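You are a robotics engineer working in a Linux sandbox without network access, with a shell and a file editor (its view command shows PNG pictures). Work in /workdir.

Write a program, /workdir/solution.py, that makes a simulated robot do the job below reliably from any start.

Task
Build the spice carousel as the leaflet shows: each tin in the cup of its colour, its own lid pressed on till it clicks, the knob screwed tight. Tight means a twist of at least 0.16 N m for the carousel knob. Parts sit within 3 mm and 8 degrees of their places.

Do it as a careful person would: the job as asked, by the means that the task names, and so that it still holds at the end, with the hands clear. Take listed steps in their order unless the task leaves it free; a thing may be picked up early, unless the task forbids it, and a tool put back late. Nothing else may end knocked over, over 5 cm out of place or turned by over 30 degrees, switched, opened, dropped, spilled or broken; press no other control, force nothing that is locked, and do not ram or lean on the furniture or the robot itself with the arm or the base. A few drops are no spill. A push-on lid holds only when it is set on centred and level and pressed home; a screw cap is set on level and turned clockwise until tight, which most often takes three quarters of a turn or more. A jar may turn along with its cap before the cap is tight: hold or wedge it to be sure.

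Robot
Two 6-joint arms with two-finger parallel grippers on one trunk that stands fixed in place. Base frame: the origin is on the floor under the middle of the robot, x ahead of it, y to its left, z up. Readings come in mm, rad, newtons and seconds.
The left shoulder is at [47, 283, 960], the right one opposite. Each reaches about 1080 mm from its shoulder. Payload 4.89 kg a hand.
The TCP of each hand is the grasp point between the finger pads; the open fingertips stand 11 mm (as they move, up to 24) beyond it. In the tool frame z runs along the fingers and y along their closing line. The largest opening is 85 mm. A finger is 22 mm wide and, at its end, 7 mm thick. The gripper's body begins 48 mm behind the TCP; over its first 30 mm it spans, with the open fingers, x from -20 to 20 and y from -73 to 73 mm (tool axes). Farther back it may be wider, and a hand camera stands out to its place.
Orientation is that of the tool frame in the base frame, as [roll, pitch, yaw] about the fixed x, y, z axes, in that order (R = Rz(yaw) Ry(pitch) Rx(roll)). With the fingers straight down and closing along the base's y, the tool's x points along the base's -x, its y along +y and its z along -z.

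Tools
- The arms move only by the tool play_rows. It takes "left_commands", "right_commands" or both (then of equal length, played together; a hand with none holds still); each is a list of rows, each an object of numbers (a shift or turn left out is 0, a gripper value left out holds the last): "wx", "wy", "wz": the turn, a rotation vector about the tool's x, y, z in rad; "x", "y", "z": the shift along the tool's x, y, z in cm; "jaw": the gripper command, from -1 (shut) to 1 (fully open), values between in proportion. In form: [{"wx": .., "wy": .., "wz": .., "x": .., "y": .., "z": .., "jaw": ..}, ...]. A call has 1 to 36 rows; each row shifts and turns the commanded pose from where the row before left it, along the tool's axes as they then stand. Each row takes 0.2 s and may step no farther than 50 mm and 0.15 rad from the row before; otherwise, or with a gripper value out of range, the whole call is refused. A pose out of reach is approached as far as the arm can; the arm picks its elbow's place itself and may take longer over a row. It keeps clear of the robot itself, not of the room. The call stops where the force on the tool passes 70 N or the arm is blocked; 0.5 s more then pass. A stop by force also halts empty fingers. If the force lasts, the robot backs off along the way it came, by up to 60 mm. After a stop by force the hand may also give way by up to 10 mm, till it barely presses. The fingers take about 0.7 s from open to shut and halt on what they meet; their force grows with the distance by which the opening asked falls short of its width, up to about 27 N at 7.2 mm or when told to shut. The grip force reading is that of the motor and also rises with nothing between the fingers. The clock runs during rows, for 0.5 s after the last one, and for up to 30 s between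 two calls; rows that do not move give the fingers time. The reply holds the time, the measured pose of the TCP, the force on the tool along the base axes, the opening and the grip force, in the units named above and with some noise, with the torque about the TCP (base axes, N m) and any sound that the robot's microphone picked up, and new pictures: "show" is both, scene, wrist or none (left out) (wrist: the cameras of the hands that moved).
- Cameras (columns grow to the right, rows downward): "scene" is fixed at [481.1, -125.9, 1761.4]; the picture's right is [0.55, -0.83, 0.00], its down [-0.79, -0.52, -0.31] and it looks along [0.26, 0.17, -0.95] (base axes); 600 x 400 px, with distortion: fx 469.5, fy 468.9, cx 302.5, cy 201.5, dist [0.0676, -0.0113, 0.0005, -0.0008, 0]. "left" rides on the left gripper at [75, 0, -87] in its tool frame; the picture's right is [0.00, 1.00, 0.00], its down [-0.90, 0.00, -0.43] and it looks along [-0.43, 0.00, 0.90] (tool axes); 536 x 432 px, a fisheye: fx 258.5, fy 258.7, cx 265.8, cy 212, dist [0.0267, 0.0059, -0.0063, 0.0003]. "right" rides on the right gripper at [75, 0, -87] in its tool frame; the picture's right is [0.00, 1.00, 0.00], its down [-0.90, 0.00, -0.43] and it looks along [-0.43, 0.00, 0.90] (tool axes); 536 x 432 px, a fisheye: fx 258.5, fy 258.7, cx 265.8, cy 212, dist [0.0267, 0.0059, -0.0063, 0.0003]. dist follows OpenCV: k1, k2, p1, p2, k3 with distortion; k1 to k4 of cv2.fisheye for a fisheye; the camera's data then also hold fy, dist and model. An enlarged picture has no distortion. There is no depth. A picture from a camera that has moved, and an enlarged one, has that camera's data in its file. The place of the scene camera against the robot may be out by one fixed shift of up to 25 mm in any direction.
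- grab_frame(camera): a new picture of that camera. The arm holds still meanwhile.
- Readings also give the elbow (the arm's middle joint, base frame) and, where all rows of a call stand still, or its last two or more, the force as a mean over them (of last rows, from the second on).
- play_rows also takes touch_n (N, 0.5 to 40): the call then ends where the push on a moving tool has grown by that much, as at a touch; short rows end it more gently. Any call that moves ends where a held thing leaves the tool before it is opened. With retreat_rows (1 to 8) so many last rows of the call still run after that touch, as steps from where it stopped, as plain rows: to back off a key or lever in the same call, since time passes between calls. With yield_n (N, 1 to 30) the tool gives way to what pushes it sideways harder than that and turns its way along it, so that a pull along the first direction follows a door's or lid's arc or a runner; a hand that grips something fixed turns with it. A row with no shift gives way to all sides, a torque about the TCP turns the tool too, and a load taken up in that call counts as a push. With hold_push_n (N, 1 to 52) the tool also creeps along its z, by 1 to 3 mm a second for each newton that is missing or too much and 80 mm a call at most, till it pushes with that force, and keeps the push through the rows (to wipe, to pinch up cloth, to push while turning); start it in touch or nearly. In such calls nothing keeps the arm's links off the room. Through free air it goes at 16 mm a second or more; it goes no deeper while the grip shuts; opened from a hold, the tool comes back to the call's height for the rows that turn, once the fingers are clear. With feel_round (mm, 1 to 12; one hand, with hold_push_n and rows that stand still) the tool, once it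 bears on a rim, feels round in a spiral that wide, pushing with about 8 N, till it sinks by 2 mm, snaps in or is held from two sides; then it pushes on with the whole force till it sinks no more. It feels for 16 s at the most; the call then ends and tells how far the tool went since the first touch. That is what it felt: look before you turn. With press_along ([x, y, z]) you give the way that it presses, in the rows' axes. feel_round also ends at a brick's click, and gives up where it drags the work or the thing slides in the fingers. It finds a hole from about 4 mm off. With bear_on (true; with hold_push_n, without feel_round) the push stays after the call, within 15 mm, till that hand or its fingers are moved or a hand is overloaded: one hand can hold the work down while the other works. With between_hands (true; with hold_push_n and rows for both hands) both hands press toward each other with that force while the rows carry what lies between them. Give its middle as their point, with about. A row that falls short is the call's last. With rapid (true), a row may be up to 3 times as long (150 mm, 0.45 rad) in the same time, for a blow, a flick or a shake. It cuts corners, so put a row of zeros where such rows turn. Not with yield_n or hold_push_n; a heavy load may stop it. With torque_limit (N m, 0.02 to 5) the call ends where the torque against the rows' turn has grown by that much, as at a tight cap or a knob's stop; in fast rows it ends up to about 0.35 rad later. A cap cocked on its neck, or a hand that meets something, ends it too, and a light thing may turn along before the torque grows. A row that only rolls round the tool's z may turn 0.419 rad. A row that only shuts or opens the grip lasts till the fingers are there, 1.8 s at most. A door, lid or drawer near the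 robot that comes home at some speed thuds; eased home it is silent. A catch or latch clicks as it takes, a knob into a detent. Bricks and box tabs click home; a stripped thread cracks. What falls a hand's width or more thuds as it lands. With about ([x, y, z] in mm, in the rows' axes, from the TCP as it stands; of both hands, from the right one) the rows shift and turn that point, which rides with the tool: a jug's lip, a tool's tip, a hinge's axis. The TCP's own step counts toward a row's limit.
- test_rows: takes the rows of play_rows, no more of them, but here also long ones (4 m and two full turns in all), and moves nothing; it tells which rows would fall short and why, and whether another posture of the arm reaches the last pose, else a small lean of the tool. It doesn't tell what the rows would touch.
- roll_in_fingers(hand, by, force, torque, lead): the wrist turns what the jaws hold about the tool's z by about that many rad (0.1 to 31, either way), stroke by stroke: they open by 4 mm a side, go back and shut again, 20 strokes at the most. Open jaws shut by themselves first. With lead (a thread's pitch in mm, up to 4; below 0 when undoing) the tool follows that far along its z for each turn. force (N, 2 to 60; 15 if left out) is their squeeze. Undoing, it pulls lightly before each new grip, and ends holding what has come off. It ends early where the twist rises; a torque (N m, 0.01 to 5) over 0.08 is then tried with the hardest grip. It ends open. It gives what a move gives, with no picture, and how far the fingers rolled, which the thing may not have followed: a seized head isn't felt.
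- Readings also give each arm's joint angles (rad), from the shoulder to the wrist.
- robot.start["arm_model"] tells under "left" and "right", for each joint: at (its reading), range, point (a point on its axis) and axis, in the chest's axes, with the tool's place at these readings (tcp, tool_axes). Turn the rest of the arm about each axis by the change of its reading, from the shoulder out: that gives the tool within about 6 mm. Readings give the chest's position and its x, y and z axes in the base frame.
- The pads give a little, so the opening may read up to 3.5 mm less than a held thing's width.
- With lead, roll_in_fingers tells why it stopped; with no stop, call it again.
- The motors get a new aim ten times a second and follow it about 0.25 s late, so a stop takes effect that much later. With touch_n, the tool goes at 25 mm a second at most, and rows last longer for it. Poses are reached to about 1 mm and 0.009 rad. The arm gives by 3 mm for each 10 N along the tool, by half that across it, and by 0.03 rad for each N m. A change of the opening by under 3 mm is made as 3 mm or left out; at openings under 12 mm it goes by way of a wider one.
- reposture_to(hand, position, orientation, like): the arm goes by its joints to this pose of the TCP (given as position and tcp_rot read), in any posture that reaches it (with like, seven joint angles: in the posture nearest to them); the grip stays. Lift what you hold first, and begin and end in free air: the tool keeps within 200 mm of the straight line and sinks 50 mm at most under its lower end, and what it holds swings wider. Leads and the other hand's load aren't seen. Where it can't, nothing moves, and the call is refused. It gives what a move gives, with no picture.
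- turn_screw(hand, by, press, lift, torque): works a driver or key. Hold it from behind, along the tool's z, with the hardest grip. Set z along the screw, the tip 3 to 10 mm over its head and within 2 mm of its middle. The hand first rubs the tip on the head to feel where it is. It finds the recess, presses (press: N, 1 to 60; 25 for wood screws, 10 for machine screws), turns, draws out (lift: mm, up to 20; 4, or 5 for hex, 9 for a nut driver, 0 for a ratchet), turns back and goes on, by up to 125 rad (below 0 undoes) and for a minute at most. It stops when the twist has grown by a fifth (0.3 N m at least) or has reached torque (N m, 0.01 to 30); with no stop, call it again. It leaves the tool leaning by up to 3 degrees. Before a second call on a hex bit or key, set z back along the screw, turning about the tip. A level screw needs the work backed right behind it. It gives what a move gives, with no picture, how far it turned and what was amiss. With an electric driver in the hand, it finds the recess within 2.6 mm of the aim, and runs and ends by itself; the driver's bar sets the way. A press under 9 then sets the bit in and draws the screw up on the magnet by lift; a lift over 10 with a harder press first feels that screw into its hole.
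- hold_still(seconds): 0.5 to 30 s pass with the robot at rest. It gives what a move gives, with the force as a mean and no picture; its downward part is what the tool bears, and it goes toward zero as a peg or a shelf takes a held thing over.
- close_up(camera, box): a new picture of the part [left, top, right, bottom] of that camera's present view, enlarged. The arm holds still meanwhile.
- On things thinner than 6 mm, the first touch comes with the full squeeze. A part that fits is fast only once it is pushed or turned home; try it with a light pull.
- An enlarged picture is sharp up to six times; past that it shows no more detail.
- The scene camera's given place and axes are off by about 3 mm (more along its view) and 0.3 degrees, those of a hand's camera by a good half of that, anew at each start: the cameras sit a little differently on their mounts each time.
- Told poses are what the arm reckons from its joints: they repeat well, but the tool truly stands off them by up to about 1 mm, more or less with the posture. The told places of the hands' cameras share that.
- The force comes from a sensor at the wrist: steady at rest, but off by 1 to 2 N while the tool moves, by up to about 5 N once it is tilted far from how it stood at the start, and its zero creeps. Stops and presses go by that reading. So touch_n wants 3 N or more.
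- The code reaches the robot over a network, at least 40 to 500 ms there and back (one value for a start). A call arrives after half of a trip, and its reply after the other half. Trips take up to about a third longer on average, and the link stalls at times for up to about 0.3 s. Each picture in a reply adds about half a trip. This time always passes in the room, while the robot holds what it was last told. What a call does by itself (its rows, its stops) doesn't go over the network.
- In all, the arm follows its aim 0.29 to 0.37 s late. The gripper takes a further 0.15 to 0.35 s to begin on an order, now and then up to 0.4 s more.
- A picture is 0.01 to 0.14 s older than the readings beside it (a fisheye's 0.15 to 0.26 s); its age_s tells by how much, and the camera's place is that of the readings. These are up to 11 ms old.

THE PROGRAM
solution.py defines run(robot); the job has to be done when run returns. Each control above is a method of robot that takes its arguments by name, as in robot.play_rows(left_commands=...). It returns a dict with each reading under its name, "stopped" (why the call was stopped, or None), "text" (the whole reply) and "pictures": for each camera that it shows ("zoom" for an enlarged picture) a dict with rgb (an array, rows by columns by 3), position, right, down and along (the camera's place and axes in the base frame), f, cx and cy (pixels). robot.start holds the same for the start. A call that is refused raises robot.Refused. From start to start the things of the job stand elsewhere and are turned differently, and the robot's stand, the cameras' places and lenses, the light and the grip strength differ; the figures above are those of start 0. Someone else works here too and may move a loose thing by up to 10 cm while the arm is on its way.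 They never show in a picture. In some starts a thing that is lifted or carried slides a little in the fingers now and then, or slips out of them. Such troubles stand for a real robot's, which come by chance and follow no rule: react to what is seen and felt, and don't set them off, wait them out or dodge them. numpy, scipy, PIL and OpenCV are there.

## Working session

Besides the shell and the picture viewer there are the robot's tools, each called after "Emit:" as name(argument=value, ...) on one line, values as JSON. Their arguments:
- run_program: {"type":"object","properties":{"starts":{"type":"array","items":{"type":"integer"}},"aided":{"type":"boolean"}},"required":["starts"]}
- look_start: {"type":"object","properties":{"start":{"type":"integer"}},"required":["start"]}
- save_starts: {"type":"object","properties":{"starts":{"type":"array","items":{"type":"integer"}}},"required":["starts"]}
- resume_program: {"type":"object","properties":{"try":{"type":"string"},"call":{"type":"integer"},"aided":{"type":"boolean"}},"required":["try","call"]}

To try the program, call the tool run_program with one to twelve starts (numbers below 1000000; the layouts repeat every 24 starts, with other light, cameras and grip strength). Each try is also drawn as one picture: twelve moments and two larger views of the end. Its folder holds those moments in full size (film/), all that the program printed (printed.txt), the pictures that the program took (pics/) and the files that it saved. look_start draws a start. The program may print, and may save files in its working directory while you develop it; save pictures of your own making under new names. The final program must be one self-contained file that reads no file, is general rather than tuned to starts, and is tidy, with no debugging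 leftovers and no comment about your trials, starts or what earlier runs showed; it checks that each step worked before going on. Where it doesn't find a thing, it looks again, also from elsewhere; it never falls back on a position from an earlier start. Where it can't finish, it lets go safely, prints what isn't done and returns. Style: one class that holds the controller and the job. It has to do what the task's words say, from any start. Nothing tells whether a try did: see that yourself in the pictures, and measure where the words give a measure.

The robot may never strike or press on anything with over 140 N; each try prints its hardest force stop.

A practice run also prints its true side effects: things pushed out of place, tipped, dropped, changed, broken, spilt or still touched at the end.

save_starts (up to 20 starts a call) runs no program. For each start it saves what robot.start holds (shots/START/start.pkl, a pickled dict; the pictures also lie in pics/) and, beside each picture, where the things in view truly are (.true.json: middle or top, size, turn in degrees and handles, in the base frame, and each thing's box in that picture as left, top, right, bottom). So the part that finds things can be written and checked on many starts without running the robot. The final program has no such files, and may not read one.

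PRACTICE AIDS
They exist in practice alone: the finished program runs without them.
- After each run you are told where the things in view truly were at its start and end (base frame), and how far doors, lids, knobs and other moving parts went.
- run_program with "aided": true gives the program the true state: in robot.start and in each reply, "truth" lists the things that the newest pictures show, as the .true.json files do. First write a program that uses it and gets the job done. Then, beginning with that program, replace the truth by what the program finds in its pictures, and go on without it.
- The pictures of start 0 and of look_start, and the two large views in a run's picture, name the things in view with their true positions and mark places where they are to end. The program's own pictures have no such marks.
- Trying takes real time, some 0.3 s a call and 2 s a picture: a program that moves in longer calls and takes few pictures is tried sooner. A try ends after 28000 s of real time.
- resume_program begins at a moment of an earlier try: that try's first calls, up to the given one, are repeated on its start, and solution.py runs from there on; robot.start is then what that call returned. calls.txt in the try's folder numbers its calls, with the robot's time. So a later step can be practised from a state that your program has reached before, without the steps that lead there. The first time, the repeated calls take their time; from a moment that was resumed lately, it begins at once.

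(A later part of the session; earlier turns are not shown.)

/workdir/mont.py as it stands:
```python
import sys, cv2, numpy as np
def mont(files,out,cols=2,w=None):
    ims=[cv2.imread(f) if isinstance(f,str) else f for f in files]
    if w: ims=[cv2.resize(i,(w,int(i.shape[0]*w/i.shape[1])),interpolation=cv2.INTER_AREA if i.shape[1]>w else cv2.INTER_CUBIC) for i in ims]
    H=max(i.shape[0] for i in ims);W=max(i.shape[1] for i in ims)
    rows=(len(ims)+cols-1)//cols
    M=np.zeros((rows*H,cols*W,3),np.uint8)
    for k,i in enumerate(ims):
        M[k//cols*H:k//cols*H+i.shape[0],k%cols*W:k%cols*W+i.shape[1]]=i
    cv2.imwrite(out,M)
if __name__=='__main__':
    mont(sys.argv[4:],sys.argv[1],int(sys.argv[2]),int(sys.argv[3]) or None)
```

View /tmp/end40.png

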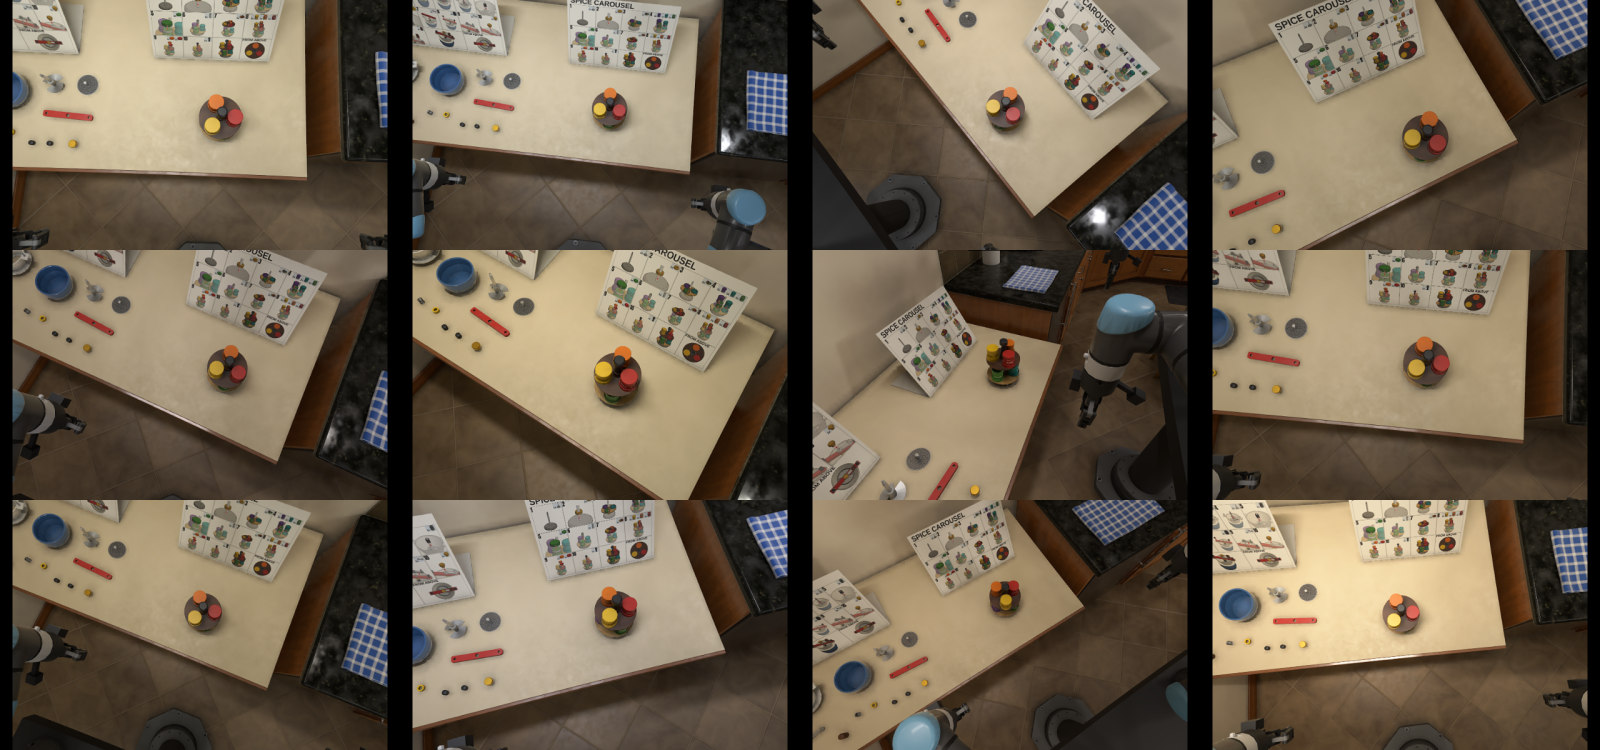

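Emit:
run_program(starts=[215,216,217,218,219,220,221,222,223,225,226,227])

```text
start 215: the program ran to its end; ended at 880 s after 342 calls; force stops 0; side effects: none; picture: runs/041_start215/film.png
truly, at the start (base frame, mm): carousel foot middle [897.0, 96.0, 816.0], turned -95.0 degrees; thrust washer middle [717.0, 146.0, 744.0], turned 108.0 degrees; spacer tube middle [826.0, 204.0, 765.0], turned 128.0 degrees; herb deck middle [930.0, -113.0, 755.0], turned -76.0 degrees; thyme tin middle [682.0, 6.0, 764.0], turned 84.0 degrees; sage tin middle [817.0, -196.0, 766.0], turned -131.0 degrees; basil tin middle [797.0, -8.0, 766.0], turned -75.0 degrees; spice deck middle [920.0, 322.0, 755.0], turned -72.0 degrees; chili tin middle [751.0, 215.0, 764.0], turned -91.0 degrees; annatto tin middle [743.0, 347.0, 764.0], turned -22.0 degrees; mustard tin middle [753.0, -107.0, 766.0], turned -102.0 degrees; green tin lid middle [755.0, 55.0, 746.0], turned 56.0 degrees; red tin lid middle [816.0, 422.0, 746.0], turned -50.0 degrees; orange tin lid middle [697.0, 293.0, 746.0], turned 131.0 degrees; carousel knob middle [674.0, -146.0, 754.0], turned 7.0 degrees; thumb nut middle [735.0, 561.0, 751.0], turned -91.0 degrees
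truly, at the end (base frame, mm): carousel foot middle [798.0, 92.0, 816.0], turned -105.0 degrees; thrust washer middle [798.0, 92.0, 762.0], turned 100.0 degrees; spacer tube middle [798.0, 93.0, 822.0], turned 119.0 degrees; herb deck middle [798.0, 93.0, 782.0], turned -73.0 degrees; thyme tin middle [759.0, 80.0, 797.0], turned 79.0 degrees; sage tin middle [829.0, 65.0, 799.0], turned -37.0 degrees; basil tin middle [808.0, 133.0, 799.0], turned -82.0 degrees; spice deck middle [798.0, 93.0, 862.0], turned -73.0 degrees; chili tin middle [789.0, 53.0, 877.0], turned -121.0 degrees; annatto tin middle [838.0, 105.0, 877.0], turned -30.0 degrees; mustard tin middle [768.0, 122.0, 879.0], turned -110.0 degrees; green tin lid middle [759.0, 80.0, 819.0], turned 50.0 degrees; red tin lid middle [789.0, 53.0, 899.0], turned -59.0 degrees; orange tin lid middle [838.0, 105.0, 899.0], turned 125.0 degrees; carousel knob middle [798.0, 92.0, 910.0], turned -19.0 degrees; thumb nut middle [735.0, 561.0, 751.0], turned -91.0 degrees
The knob bears a twist of 0.28 N m.
The carousel is built.

start 216: the program ran to its end; ended at 819 s after 332 calls; force stops 0; side effects: none; picture: runs/041_start216/film.png
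truly, at the start (base frame, mm): carousel foot middle [836.0, 13.0, 816.0], turned -63.0 degrees; thrust washer middle [767.0, -80.0, 744.0], turned 124.0 degrees; spacer tube middle [587.0, -71.0, 765.0], turned -125.0 degrees; herb deck middle [864.0, -204.0, 755.0], turned -139.0 degrees; thyme tin middle [782.0, 363.0, 764.0], turned -147.0 degrees; sage tin middle [625.0, 6.0, 766.0], turned -45.0 degrees; basil tin middle [681.0, -73.0, 766.0], turned -126.0 degrees; spice deck middle [867.0, 239.0, 755.0], turned -70.0 degrees; chili tin middle [721.0, 154.0, 764.0], turned 87.0 degrees; annatto tin middle [676.0, 403.0, 764.0], turned 84.0 degrees; mustard tin middle [697.0, -203.0, 766.0], turned 144.0 degrees; green tin lid middle [645.0, 126.0, 746.0], turned -141.0 degrees; red tin lid middle [654.0, 289.0, 746.0], turned -61.0 degrees; orange tin lid middle [585.0, 172.0, 746.0], turned -133.0 degrees; carousel knob middle [628.0, -140.0, 754.0], turned -107.0 degrees; thumb nut middle [665.0, 490.0, 751.0], turned -91.0 degrees
truly, at the end (base frame, mm): carousel foot middle [772.0, 30.0, 816.0], turned -78.0 degrees; thrust washer middle [773.0, 30.0, 762.0], turned 38.0 degrees; spacer tube middle [772.0, 31.0, 822.0], turned -141.0 degrees; herb deck middle [773.0, 30.0, 782.0], turned -144.0 degrees; thyme tin middle [748.0, 65.0, 797.0], turned -160.0 degrees; sage tin middle [756.0, -8.0, 799.0], turned -60.0 degrees; basil tin middle [815.0, 35.0, 799.0], turned -152.0 degrees; spice deck middle [772.0, 31.0, 862.0], turned -142.0 degrees; chili tin middle [731.0, 26.0, 877.0], turned 74.0 degrees; annatto tin middle [797.0, -1.0, 877.0], turned 69.0 degrees; mustard tin middle [788.0, 71.0, 879.0], turned 132.0 degrees; green tin lid middle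 [748.0, 65.0, 819.0], turned -156.0 degrees; red tin lid middle [731.0, 26.0, 899.0], turned -75.0 degrees; orange tin lid middle [797.0, -1.0, 899.0], turned -148.0 degrees; carousel knob middle [772.0, 30.0, 910.0], turned -150.0 degrees; thumb nut middle [665.0, 490.0, 751.0], turned -91.0 degrees
The knob bears a twist of 0.28 N m.
The carousel is built.

start 217: the program ran to its end; ended at 837 s after 331 calls; force stops 0; side effects: none; picture: runs/041_start217/film.png
truly, at the start (base frame, mm): carousel foot middle [903.0, 10.0, 816.0], turned -91.0 degrees; thrust washer middle [722.0, -106.0, 744.0], turned -96.0 degrees; spacer tube middle [685.0, -172.0, 765.0], turned 62.0 degrees; herb deck middle [940.0, -206.0, 755.0], turned 46.0 degrees; thyme tin middle [863.0, 367.0, 764.0], turned 17.0 degrees; sage tin middle [769.0, -202.0, 766.0], turned 122.0 degrees; basil tin middle [685.0, 46.0, 766.0], turned 132.0 degrees; spice deck middle [936.0, 227.0, 755.0], turned -76.0 degrees; chili tin middle [740.0, 130.0, 764.0], turned -134.0 degrees; annatto tin middle [809.0, 308.0, 764.0], turned 95.0 degrees; mustard tin middle [655.0, -234.0, 766.0], turned 164.0 degrees; green tin lid middle [731.0, 274.0, 746.0], turned 33.0 degrees; red tin lid middle [775.0, 404.0, 746.0], turned -97.0 degrees; orange tin lid middle [674.0, 221.0, 746.0], turned -180.0 degrees; carousel knob middle [790.0, -105.0, 754.0], turned 145.0 degrees; thumb nut middle [735.0, 490.0, 751.0], turned -91.0 degrees
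truly, at the end (base frame, mm): carousel foot middle [793.0, 16.0, 816.0], turned -112.0 degrees; thrust washer middle [793.0, 16.0, 762.0], turned -78.0 degrees; spacer tube middle [794.0, 16.0, 822.0], turned 41.0 degrees; herb deck middle [793.0, 16.0, 782.0], turned 44.0 degrees; thyme tin middle [821.0, -14.0, 797.0], turned -4.0 degrees; sage tin middle [804.0, 57.0, 799.0], turned 111.0 degrees; basil tin middle [752.0, 6.0, 799.0], turned 110.0 degrees; spice deck middle [793.0, 15.0, 862.0], turned 47.0 degrees; chili tin middle [833.0, 27.0, 877.0], turned -143.0 degrees; annatto tin middle [763.0, 43.0, 877.0], turned 74.0 degrees; mustard tin middle [784.0, -26.0, 879.0], turned 143.0 degrees; green tin lid middle [821.0, -14.0, 819.0], turned 12.0 degrees; red tin lid middle [833.0, 27.0, 899.0], turned -126.0 degrees; orange tin lid middle [763.0, 43.0, 899.0], turned 159.0 degrees; carousel knob middle [793.0, 16.0, 910.0], turned 142.0 degrees; thumb nut middle [735.0, 490.0, 751.0], turned -91.0 degrees
The knob bears a twist of 0.26 N m.
The carousel is built.

start 218: the program ran to its end; ended at 1039 s after 380 calls; force stops 0; side effects: none; picture: runs/041_start218/film.png
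truly, at the start (base frame, mm): carousel foot middle [894.0, 103.0, 816.0], turned -77.0 degrees; thrust washer middle [716.0, -48.0, 744.0], turned -48.0 degrees; spacer tube middle [691.0, -111.0, 765.0], turned 172.0 degrees; herb deck middle [930.0, -113.0, 755.0], turned -76.0 degrees; thyme tin middle [769.0, 432.0, 764.0], turned -94.0 degrees; sage tin middle [795.0, -186.0, 766.0], turned -63.0 degrees; basil tin middle [828.0, -12.0, 766.0], turned 139.0 degrees; spice deck middle [936.0, 297.0, 755.0], turned -76.0 degrees; chili tin middle [694.0, 161.0, 764.0], turned 41.0 degrees; annatto tin middle [838.0, 390.0, 764.0], turned -42.0 degrees; mustard tin middle [793.0, -92.0, 766.0], turned -91.0 degrees; green tin lid middle [775.0, 234.0, 746.0], turned 123.0 degrees; red tin lid middle [681.0, 511.0, 746.0], turned 48.0 degrees; orange tin lid middle [721.0, 41.0, 746.0], turned -17.0 degrees; carousel knob middle [706.0, -175.0, 754.0], turned 36.0 degrees; thumb nut middle [736.0, 560.0, 751.0], turned -91.0 degrees
truly, at the end (base frame, mm): carousel foot middle [799.0, 109.0, 816.0], turned -127.0 degrees; thrust washer middle [799.0, 108.0, 762.0], turned -97.0 degrees; spacer tube middle [799.0, 109.0, 822.0], turned 121.0 degrees; herb deck middle [800.0, 109.0, 782.0], turned -105.0 degrees; thyme tin middle [759.0, 119.0, 797.0], turned -143.0 degrees; sage tin middle [811.0, 69.0, 799.0], turned 48.0 degrees; basil tin middle [829.0, 140.0, 799.0], turned 91.0 degrees; spice deck middle [798.0, 109.0, 862.0], turned -104.0 degrees; chili tin middle [768.0, 79.0, 877.0], turned -30.0 degrees; annatto tin middle [838.0, 99.0, 877.0], turned -91.0 degrees; mustard tin middle [787.0, 149.0, 879.0], turned -145.0 degrees; green tin lid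 middle [759.0, 119.0, 819.0], turned 94.0 degrees; red tin lid middle [768.0, 79.0, 899.0], turned -2.0 degrees; orange tin lid middle [838.0, 99.0, 899.0], turned -69.0 degrees; carousel knob middle [799.0, 109.0, 910.0], turned -79.0 degrees; thumb nut middle [736.0, 560.0, 751.0], turned -91.0 degrees
Mishap at the step with the yellow tin: the yellow tin is not where it was seen.
The knob bears a twist of 0.26 N m.
The carousel is built.

start 219: the program ran to its end; ended at 1014 s after 393 calls; force stops 0; side effects: none; picture: runs/041_start219/film.png
truly, at the start (base frame, mm): carousel foot middle [903.0, 93.0, 816.0], turned -91.0 degrees; thrust washer middle [718.0, -51.0, 744.0], turned -44.0 degrees; spacer tube middle [694.0, -94.0, 765.0], turned -139.0 degrees; herb deck middle [930.0, -113.0, 755.0], turned -76.0 degrees; thyme tin middle [703.0, 221.0, 764.0], turned -63.0 degrees; sage tin middle [770.0, -180.0, 766.0], turned -99.0 degrees; basil tin middle [777.0, 17.0, 766.0], turned 13.0 degrees; spice deck middle [918.0, 307.0, 755.0], turned -61.0 degrees; chili tin middle [716.0, 61.0, 764.0], turned -35.0 degrees; annatto tin middle [750.0, 342.0, 764.0], turned 37.0 degrees; mustard tin middle [799.0, -87.0, 766.0], turned -76.0 degrees; green tin lid middle [670.0, 140.0, 746.0], turned 89.0 degrees; red tin lid middle [698.0, 434.0, 746.0], turned -41.0 degrees; orange tin lid middle [796.0, 243.0, 746.0], turned -130.0 degrees; carousel knob middle [697.0, -154.0, 754.0], turned 47.0 degrees; thumb nut middle [736.0, 560.0, 751.0], turned -91.0 degrees
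truly, at the end (base frame, mm): carousel foot middle [786.0, 128.0, 816.0], turned -105.0 degrees; thrust washer middle [786.0, 127.0, 762.0], turned -87.0 degrees; spacer tube middle [786.0, 128.0, 822.0], turned -151.0 degrees; herb deck middle [786.0, 128.0, 782.0], turned -87.0 degrees; thyme tin middle [744.0, 126.0, 797.0], turned -74.0 degrees; sage tin middle [809.0, 92.0, 799.0], turned -50.0 degrees; basil tin middle [805.0, 165.0, 799.0], turned 1.0 degrees; spice deck middle [786.0, 128.0, 862.0], turned -85.0 degrees; chili tin middle [767.0, 91.0, 877.0], turned -47.0 degrees; annatto tin middle [828.0, 132.0, 877.0], turned 21.0 degrees; mustard tin middle [762.0, 163.0, 879.0], turned -87.0 degrees; green tin lid middle [744.0, 126.0, 819.0], turned 76.0 degrees; red tin lid middle [767.0, 91.0, 899.0], turned -52.0 degrees; orange tin lid middle [828.0, 132.0, 899.0], turned -144.0 degrees; carousel knob middle [786.0, 128.0, 910.0], turned 91.0 degrees; thumb nut middle [736.0, 560.0, 751.0], turned -91.0 degrees
Mishap at the step with the herb deck: the herb deck is not where it was seen.
Mishap at the step with the orange tin: the orange tin slipped out of the fingers.
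The knob bears a twist of 0.26 N m.
The carousel is built.

start 220: the program ran to its end; ended at 984 s after 382 calls; force stops 0; side effects: none; picture: runs/041_start220/film.png
truly, at the start (base frame, mm): carousel foot middle [848.0, -13.0, 816.0], turned -93.0 degrees; thrust washer middle [743.0, -92.0, 744.0], turned -33.0 degrees; spacer tube middle [719.0, 14.0, 765.0], turned -75.0 degrees; herb deck middle [895.0, -219.0, 755.0], turned -76.0 degrees; thyme tin middle [699.0, 226.0, 764.0], turned -3.0 degrees; sage tin middle [793.0, -330.0, 766.0], turned 18.0 degrees; basil tin middle [679.0, -27.0, 766.0], turned -124.0 degrees; spice deck middle [898.0, 184.0, 755.0], turned -60.0 degrees; chili tin middle [770.0, -154.0, 764.0], turned 45.0 degrees; annatto tin middle [836.0, 329.0, 764.0], turned 142.0 degrees; mustard tin middle [715.0, -251.0, 766.0], turned -97.0 degrees; green tin lid middle [624.0, 39.0, 746.0], turned 176.0 degrees; red tin lid middle [706.0, 92.0, 746.0], turned -125.0 degrees; orange tin lid middle [656.0, 150.0, 746.0], turned -48.0 degrees; carousel knob middle [635.0, -294.0, 754.0], turned -121.0 degrees; thumb nut middle [700.0, 454.0, 751.0], turned -91.0 degrees
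truly, at the end (base frame, mm): carousel foot middle [805.0, 36.0, 816.0], turned -102.0 degrees; thrust washer middle [805.0, 37.0, 762.0], turned -11.0 degrees; herb deck middle [805.0, 36.0, 782.0], turned -40.0 degrees; thyme tin middle [779.0, 4.0, 797.0], turned -30.0 degrees; sage tin middle [847.0, 28.0, 799.0], turned 61.0 degrees; basil tin middle [792.0, 75.0, 799.0], turned -141.0 degrees; spice deck middle [805.0, 37.0, 862.0], turned -39.0 degrees; chili tin middle [819.0, -2.0, 877.0], turned 36.0 degrees; annatto tin middle [832.0, 69.0, 877.0], turned 133.0 degrees; mustard tin middle [764.0, 43.0, 879.0], turned -66.0 degrees; green tin lid middle [779.0, 4.0, 819.0], turned 167.0 degrees; red tin lid middle [819.0, -2.0, 899.0], turned -135.0 degrees; orange tin lid middle [832.0, 69.0, 899.0], turned -57.0 degrees; carousel knob middle [805.0, 36.0, 910.0], turned -134.0 degrees; thumb nut middle [700.0, 454.0, 751.0], turned -91.0 degrees; lock cap middle [701.0, 534.0, 748.0], turned -91.0 degrees
Mishap at the step with the yellow tin: the yellow tin slipped out of the fingers.
The knob bears a twist of 0.28 N m.
The carousel is built.

start 221: the program ran to its end; ended at 936 s after 352 calls; force stops 0; side effects: none; picture: runs/041_start221/film.png
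truly, at the start (base frame, mm): carousel foot middle [928.0, -31.0, 816.0], turned -94.0 degrees; thrust washer middle [790.0, 15.0, 744.0], turned -160.0 degrees; spacer tube middle [737.0, -307.0, 765.0], turned -19.0 degrees; herb deck middle [943.0, -255.0, 755.0], turned 131.0 degrees; thyme tin middle [819.0, 193.0, 764.0], turned -83.0 degrees; sage tin middle [825.0, -311.0, 766.0], turned -113.0 degrees; basil tin middle [758.0, -66.0, 766.0], turned 84.0 degrees; spice deck middle [972.0, 191.0, 755.0], turned -76.0 degrees; chili tin middle [714.0, -152.0, 764.0], turned -90.0 degrees; annatto tin middle [917.0, 344.0, 764.0], turned 49.0 degrees; mustard tin middle [859.0, -155.0, 766.0], turned -31.0 degrees; green tin lid middle [848.0, 96.0, 746.0], turned 44.0 degrees; red tin lid middle [748.0, 260.0, 746.0], turned -91.0 degrees; orange tin lid middle [797.0, 361.0, 746.0], turned -174.0 degrees; carousel knob middle [767.0, -247.0, 754.0], turned 154.0 degrees; thumb nut middle [771.0, 454.0, 751.0], turned -91.0 degrees
truly, at the end (base frame, mm): carousel foot middle [762.0, 37.0, 816.0], turned -102.0 degrees; thrust washer middle [762.0, 37.0, 762.0], turned -165.0 degrees; spacer tube middle [762.0, 37.0, 822.0], turned -14.0 degrees; herb deck middle [762.0, 37.0, 782.0], turned 153.0 degrees; thyme tin middle [781.0, 74.0, 797.0], turned -101.0 degrees; sage tin middle [720.0, 34.0, 799.0], turned -80.0 degrees; basil tin middle [784.0, 2.0, 799.0], turned 45.0 degrees; spice deck middle [762.0, 38.0, 862.0], turned 155.0 degrees; chili tin middle [739.0, 71.0, 877.0], turned -95.0 degrees; annatto tin middle [744.0, -1.0, 877.0], turned -15.0 degrees; mustard tin middle [804.0, 42.0, 879.0], turned -35.0 degrees; green tin lid middle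 [781.0, 74.0, 819.0], turned 47.0 degrees; red tin lid middle [739.0, 71.0, 899.0], turned -95.0 degrees; orange tin lid middle [744.0, -1.0, 899.0], turned -180.0 degrees; carousel knob middle [762.0, 37.0, 910.0], turned 158.0 degrees; thumb nut middle [771.0, 454.0, 751.0], turned -91.0 degrees
The knob bears a twist of 0.29 N m.
The carousel is built.

start 222: the program ran to its end; ended at 873 s after 332 calls; force stops 0; side effects: none; picture: runs/041_start222/film.png
truly, at the start (base frame, mm): carousel foot middle [880.0, -50.0, 816.0], turned -136.0 degrees; thrust washer middle [738.0, -120.0, 744.0], turned 104.0 degrees; spacer tube middle [781.0, -287.0, 765.0], turned -135.0 degrees; herb deck middle [1001.0, -183.0, 755.0], turned -76.0 degrees; thyme tin middle [899.0, 189.0, 764.0], turned 115.0 degrees; sage tin middle [861.0, -252.0, 766.0], turned 99.0 degrees; basil tin middle [832.0, 129.0, 766.0], turned -143.0 degrees; spice deck middle [1024.0, 260.0, 755.0], turned -127.0 degrees; chili tin middle [739.0, 127.0, 764.0], turned -148.0 degrees; annatto tin middle [860.0, 273.0, 764.0], turned 118.0 degrees; mustard tin middle [803.0, -163.0, 766.0], turned 138.0 degrees; green tin lid middle [785.0, 62.0, 746.0], turned -146.0 degrees; red tin lid middle [782.0, 339.0, 746.0], turned 112.0 degrees; orange tin lid middle [799.0, 209.0, 746.0], turned -66.0 degrees; carousel knob middle [736.0, -242.0, 754.0], turned -122.0 degrees; thumb nut middle [806.0, 490.0, 751.0], turned -91.0 degrees
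truly, at the end (base frame, mm): carousel foot middle [798.0, -39.0, 816.0], turned -144.0 degrees; thrust washer middle [797.0, -40.0, 762.0], turned 96.0 degrees; spacer tube middle [798.0, -40.0, 822.0], turned -123.0 degrees; herb deck middle [798.0, -39.0, 782.0], turned -72.0 degrees; thyme tin middle [757.0, -53.0, 797.0], turned 110.0 degrees; sage tin middle [828.0, -67.0, 799.0], turned 93.0 degrees; basil tin middle [806.0, 1.0, 799.0], turned -149.0 degrees; spice deck middle [797.0, -40.0, 862.0], turned -72.0 degrees; chili tin middle [788.0, -81.0, 877.0], turned -156.0 degrees; annatto tin middle [836.0, -27.0, 877.0], turned 112.0 degrees; mustard tin middle [766.0, -11.0, 879.0], turned 131.0 degrees; green tin lid middle [757.0, -53.0, 819.0], turned -92.0 degrees; red tin lid middle [788.0, -81.0, 899.0], turned 106.0 degrees; orange tin lid middle [836.0, -27.0, 899.0], turned -72.0 degrees; carousel knob middle [798.0, -39.0, 910.0], turned -141.0 degrees
The knob bears a twist of 0.30 N m.
The carousel is built.

start 223: the program ran to its end; ended at 958 s after 348 calls; force stops 0; side effects: none; picture: runs/041_start223/film.png
truly, at the start (base frame, mm): carousel foot middle [868.0, -13.0, 816.0], turned -91.0 degrees; thrust washer middle [714.0, -121.0, 744.0], turned -50.0 degrees; spacer tube middle [663.0, 231.0, 765.0], turned -62.0 degrees; herb deck middle [895.0, -219.0, 755.0], turned -76.0 degrees; thyme tin middle [761.0, 358.0, 764.0], turned 115.0 degrees; sage tin middle [740.0, -272.0, 766.0], turned -28.0 degrees; basil tin middle [676.0, -51.0, 766.0], turned -60.0 degrees; spice deck middle [827.0, 187.0, 755.0], turned -62.0 degrees; chili tin middle [633.0, 38.0, 764.0], turned 6.0 degrees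; annatto tin middle [726.0, 273.0, 764.0], turned -168.0 degrees; mustard tin middle [788.0, -131.0, 766.0], turned 126.0 degrees; green tin lid middle [696.0, 81.0, 746.0], turned -121.0 degrees; red tin lid middle [672.0, 392.0, 746.0], turned -117.0 degrees; orange tin lid middle [729.0, 15.0, 746.0], turned 44.0 degrees; carousel knob middle [682.0, -332.0, 754.0], turned 163.0 degrees; thumb nut middle [700.0, 454.0, 751.0], turned -91.0 degrees
truly, at the end (base frame, mm): carousel foot middle [815.0, -37.0, 816.0], turned -116.0 degrees; thrust washer middle [814.0, -37.0, 762.0], turned -74.0 degrees; spacer tube middle [815.0, -37.0, 822.0], turned -87.0 degrees; herb deck middle [816.0, -38.0, 782.0], turned -90.0 degrees; thyme tin middle [773.0, -37.0, 797.0], turned 91.0 degrees; sage tin middle [837.0, -74.0, 799.0], turned -51.0 degrees; basil tin middle [837.0, -2.0, 799.0], turned -83.0 degrees; spice deck middle [814.0, -37.0, 862.0], turned -89.0 degrees; chili tin middle [794.0, -73.0, 877.0], turned -19.0 degrees; annatto tin middle [855.0, -36.0, 877.0], turned 167.0 degrees; mustard tin middle [793.0, 0.0, 879.0], turned 72.0 degrees; green tin lid middle [773.0, -37.0, 819.0], turned -137.0 degrees; red tin lid middle [794.0, -73.0, 899.0], turned -162.0 degrees; orange tin lid middle [855.0, -36.0, 899.0], turned 29.0 degrees; carousel knob middle [815.0, -37.0, 910.0], turned -6.0 degrees; thumb nut middle [700.0, 454.0, 751.0], turned -91.0 degrees
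The knob bears a twist of 0.28 N m.
The carousel is built.

start 225: the program ran to its end; ended at 924 s after 333 calls; force stops 0; side effects: none; picture: runs/041_start225/film.png
truly, at the start (base frame, mm): carousel foot middle [813.0, 106.0, 816.0], turned -93.0 degrees; thrust washer middle [670.0, 76.0, 744.0], turned -106.0 degrees; spacer tube middle [681.0, -139.0, 765.0], turned -36.0 degrees; herb deck middle [859.0, -113.0, 755.0], turned -76.0 degrees; thyme tin middle [730.0, 389.0, 764.0], turned 95.0 degrees; sage tin middle [739.0, -201.0, 766.0], turned 10.0 degrees; basil tin middle [603.0, -149.0, 766.0], turned 141.0 degrees; spice deck middle [861.0, 300.0, 755.0], turned -69.0 degrees; chili tin middle [694.0, 185.0, 764.0], turned -113.0 degrees; annatto tin middle [644.0, 249.0, 764.0], turned 75.0 degrees; mustard tin middle [700.0, -26.0, 766.0], turned 174.0 degrees; green tin lid middle [610.0, 116.0, 746.0], turned 149.0 degrees; red tin lid middle [632.0, 430.0, 746.0], turned 53.0 degrees; orange tin lid middle [611.0, 350.0, 746.0], turned -137.0 degrees; carousel knob middle [639.0, -92.0, 754.0], turned -39.0 degrees; thumb nut middle [665.0, 561.0, 751.0], turned -91.0 degrees
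truly, at the end (base frame, mm): carousel foot middle [781.0, 55.0, 816.0], turned -97.0 degrees; thrust washer middle [781.0, 55.0, 762.0], turned -109.0 degrees; spacer tube middle [780.0, 55.0, 822.0], turned -40.0 degrees; herb deck middle [781.0, 56.0, 782.0], turned -58.0 degrees; thyme tin middle [746.0, 33.0, 797.0], turned 93.0 degrees; sage tin middle [818.0, 37.0, 799.0], turned -92.0 degrees; basil tin middle [780.0, 98.0, 799.0], turned 119.0 degrees; spice deck middle [780.0, 55.0, 862.0], turned -56.0 degrees; chili tin middle [782.0, 14.0, 877.0], turned -116.0 degrees; annatto tin middle [815.0, 78.0, 877.0], turned 74.0 degrees; mustard tin middle [743.0, 73.0, 879.0], turned 173.0 degrees; green tin lid middle [746.0, 33.0, 819.0], turned 145.0 degrees; red tin lid middle [782.0, 14.0, 899.0], turned 50.0 degrees; orange tin lid middle [815.0, 78.0, 899.0], turned -141.0 degrees; carousel knob middle [781.0, 55.0, 910.0], turned -30.0 degrees; thumb nut middle [665.0, 561.0, 751.0], turned -91.0 degrees
The knob bears a twist of 0.30 N m.
The carousel is built.

start 226: the program ran to its end; ended at 964 s after 330 calls; force stops 0; side effects: none; picture: runs/041_start226/film.png
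truly, at the start (base frame, mm): carousel foot middle [836.0, 65.0, 816.0], turned -85.0 degrees; thrust washer middle [748.0, -197.0, 744.0], turned -58.0 degrees; spacer tube middle [635.0, -40.0, 765.0], turned -14.0 degrees; herb deck middle [911.0, -190.0, 755.0], turned 137.0 degrees; thyme tin middle [789.0, 401.0, 764.0], turned -144.0 degrees; sage tin middle [686.0, -105.0, 766.0], turned -10.0 degrees; basil tin middle [715.0, -17.0, 766.0], turned 81.0 degrees; spice deck middle [891.0, 274.0, 755.0], turned -61.0 degrees; chili tin middle [655.0, 335.0, 764.0], turned -57.0 degrees; annatto tin middle [733.0, 167.0, 764.0], turned -149.0 degrees; mustard tin middle [815.0, -92.0, 766.0], turned -98.0 degrees; green tin lid middle [670.0, 122.0, 746.0], turned 6.0 degrees; red tin lid middle [644.0, 440.0, 746.0], turned 43.0 degrees; orange tin lid middle [659.0, 240.0, 746.0], turned 31.0 degrees; carousel knob middle [646.0, -177.0, 754.0], turned -72.0 degrees; thumb nut middle [700.0, 525.0, 751.0], turned -91.0 degrees
truly, at the end (base frame, mm): carousel foot middle [789.0, 61.0, 816.0], turned 72.0 degrees; thrust washer middle [790.0, 61.0, 762.0], turned 93.0 degrees; spacer tube middle [789.0, 60.0, 822.0], turned 145.0 degrees; herb deck middle [789.0, 61.0, 782.0], turned -7.0 degrees; thyme tin middle [784.0, 20.0, 797.0], turned 15.0 degrees; sage tin middle [827.0, 78.0, 799.0], turned 146.0 degrees; basil tin middle [755.0, 87.0, 799.0], turned -123.0 degrees; spice deck middle [789.0, 61.0, 862.0], turned -5.0 degrees; chili tin middle [822.0, 37.0, 877.0], turned 103.0 degrees; annatto tin middle [792.0, 103.0, 877.0], turned 11.0 degrees; mustard tin middle [750.0, 44.0, 879.0], turned 61.0 degrees; green tin lid middle [784.0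, 20.0, 819.0], turned 146.0 degrees; red tin lid middle [822.0, 37.0, 899.0], turned -158.0 degrees; orange tin lid middle [792.0, 103.0, 899.0], turned -170.0 degrees; carousel knob middle [789.0, 61.0, 910.0], turned 29.0 degrees; thumb nut middle [700.0, 525.0, 751.0], turned -91.0 degrees
The knob bears a twist of 0.29 N m.
The carousel is built.

start 227: the program ran to its end; ended at 924 s after 376 calls; force stops 0; side effects: none; picture: runs/041_start227/film.png
truly, at the start (base frame, mm): carousel foot middle [868.0, -13.0, 816.0], turned -91.0 degrees; thrust washer middle [730.0, 17.0, 744.0], turned -137.0 degrees; spacer tube middle [688.0, 89.0, 765.0], turned 175.0 degrees; herb deck middle [895.0, -219.0, 755.0], turned -76.0 degrees; thyme tin middle [720.0, 144.0, 764.0], turned -78.0 degrees; sage tin middle [719.0, -158.0, 766.0], turned 49.0 degrees; basil tin middle [676.0, -78.0, 766.0], turned 5.0 degrees; spice deck middle [901.0, 191.0, 755.0], turned -76.0 degrees; chili tin middle [774.0, 72.0, 764.0], turned -57.0 degrees; annatto tin middle [752.0, 245.0, 764.0], turned 84.0 degrees; mustard tin middle [638.0, 5.0, 766.0], turned 123.0 degrees; green tin lid middle [782.0, -113.0, 746.0], turned 26.0 degrees; red tin lid middle [789.0, 316.0, 746.0], turned 21.0 degrees; orange tin lid middle [639.0, 235.0, 746.0], turned -38.0 degrees; carousel knob middle [660.0, -305.0, 754.0], turned -15.0 degrees; thumb nut middle [700.0, 454.0, 751.0], turned -91.0 degrees
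truly, at the end (base frame, mm): carousel foot middle [792.0, -63.0, 816.0], turned -104.0 degrees; thrust washer middle [792.0, -63.0, 762.0], turned 140.0 degrees; spacer tube middle [792.0, -62.0, 822.0], turned 162.0 degrees; herb deck middle [792.0, -62.0, 782.0], turned -75.0 degrees; thyme tin middle [753.0, -73.0, 797.0], turned -90.0 degrees; sage tin middle [823.0, -93.0, 799.0], turned 17.0 degrees; basil tin middle [803.0, -22.0, 799.0], turned 3.0 degrees; spice deck middle [792.0, -62.0, 862.0], turned -74.0 degrees; chili tin middle [781.0, -103.0, 877.0], turned -69.0 degrees; annatto tin middle [833.0, -52.0, 877.0], turned 74.0 degrees; mustard tin middle [763.0, -33.0, 879.0], turned 113.0 degrees; green tin lid middle [753.0, -73.0, 819.0], turned 15.0 degrees; red tin lid middle [781.0, -103.0, 899.0], turned 10.0 degrees; orange tin lid middle [833.0, -52.0, 899.0], turned -51.0 degrees; carousel knob middle [792.0, -63.0, 910.0], turned -20.0 degrees; thumb nut middle [700.0, 454.0, 751.0], turned -91.0 degrees
Mishap at the step with the herb deck: the herb deck slipped out of the fingers.
The knob bears a twist of 0.28 N m.
The carousel is built.
```

```bash
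cd /workdir && python3 mont.py /tmp/end41.png 4 400 $(for n in 215 216 217 218 219 220 221 222 223 225 226 227; do ls runs/041_start$n/film/11_*.png; done) && cmp solution.py /tmp/final_v7.py && cmp solution.py runs/041_start227/solution.py && echo same; grep -nE "open\(|pickle|imwrite|truth|/tmp|/workdir" solution.py; grep -c "^class " solution.py; cat runs/04[01]_*/printed.txt | grep -E "Mishap|built|Not fitted" | sed -E 's/.*: the [a-z]+( [a-z]+)? (slipped|is not)/\2/' | sort | uniq -c; cat runs/04[01]_*/printed.txt | grep twist | sort | uniq -c
```

```text
same
1
      1 Mishap at the step with the green lid: the fingers missed the green lid.
     24 The carousel is built.
      5 is not where it was seen.
      5 slipped out of the fingers.
      7 The knob bears a twist of 0.26 N m.
      3 The knob bears a twist of 0.27 N m.
      5 The knob bears a twist of 0.28 N m.
      5 The knob bears a twist of 0.29 N m.
      3 The knob bears a twist of 0.30 N m.
      1 The knob bears a twist of 0.33 N m.
```

View /tmp/end41.png

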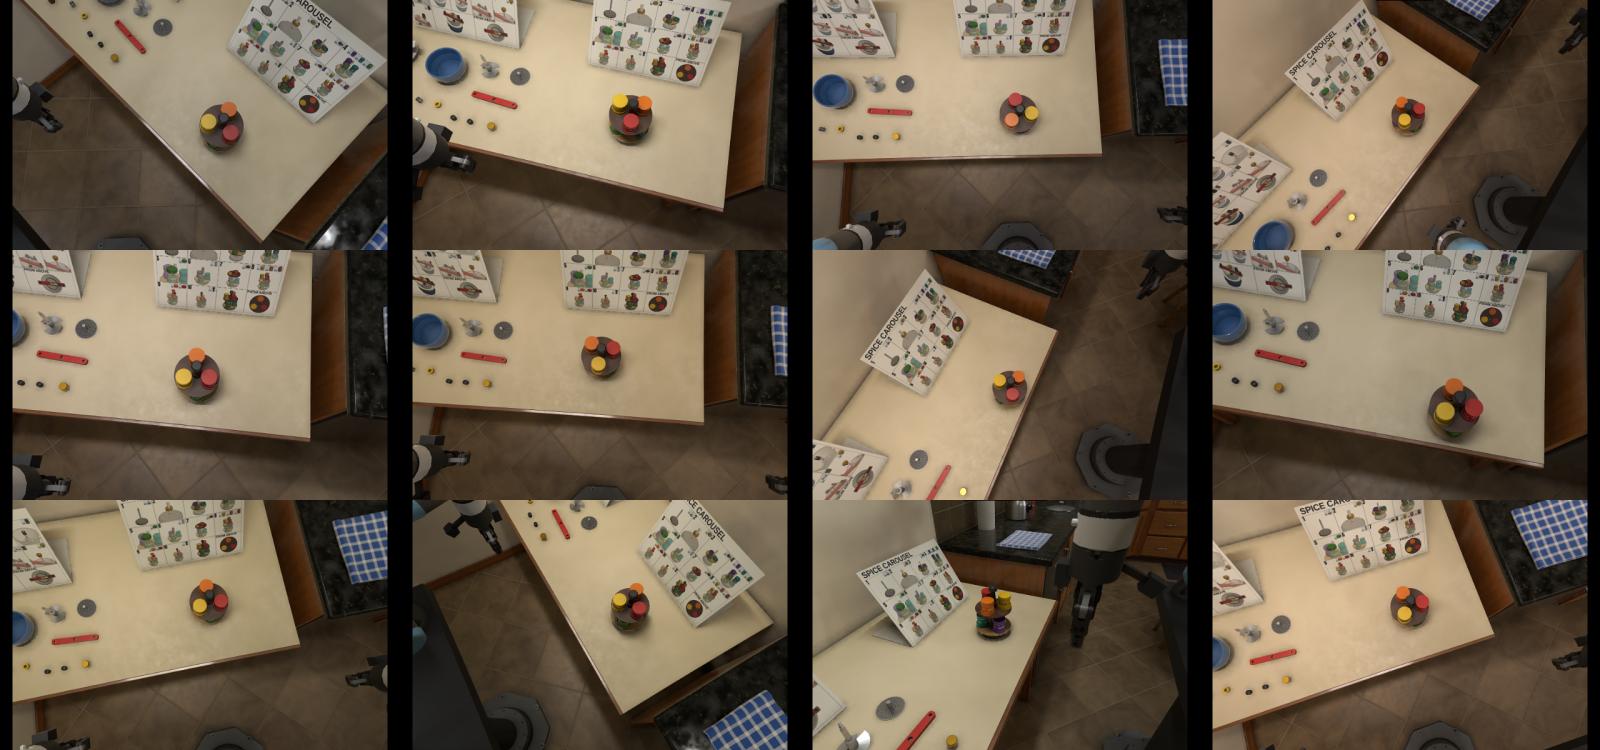

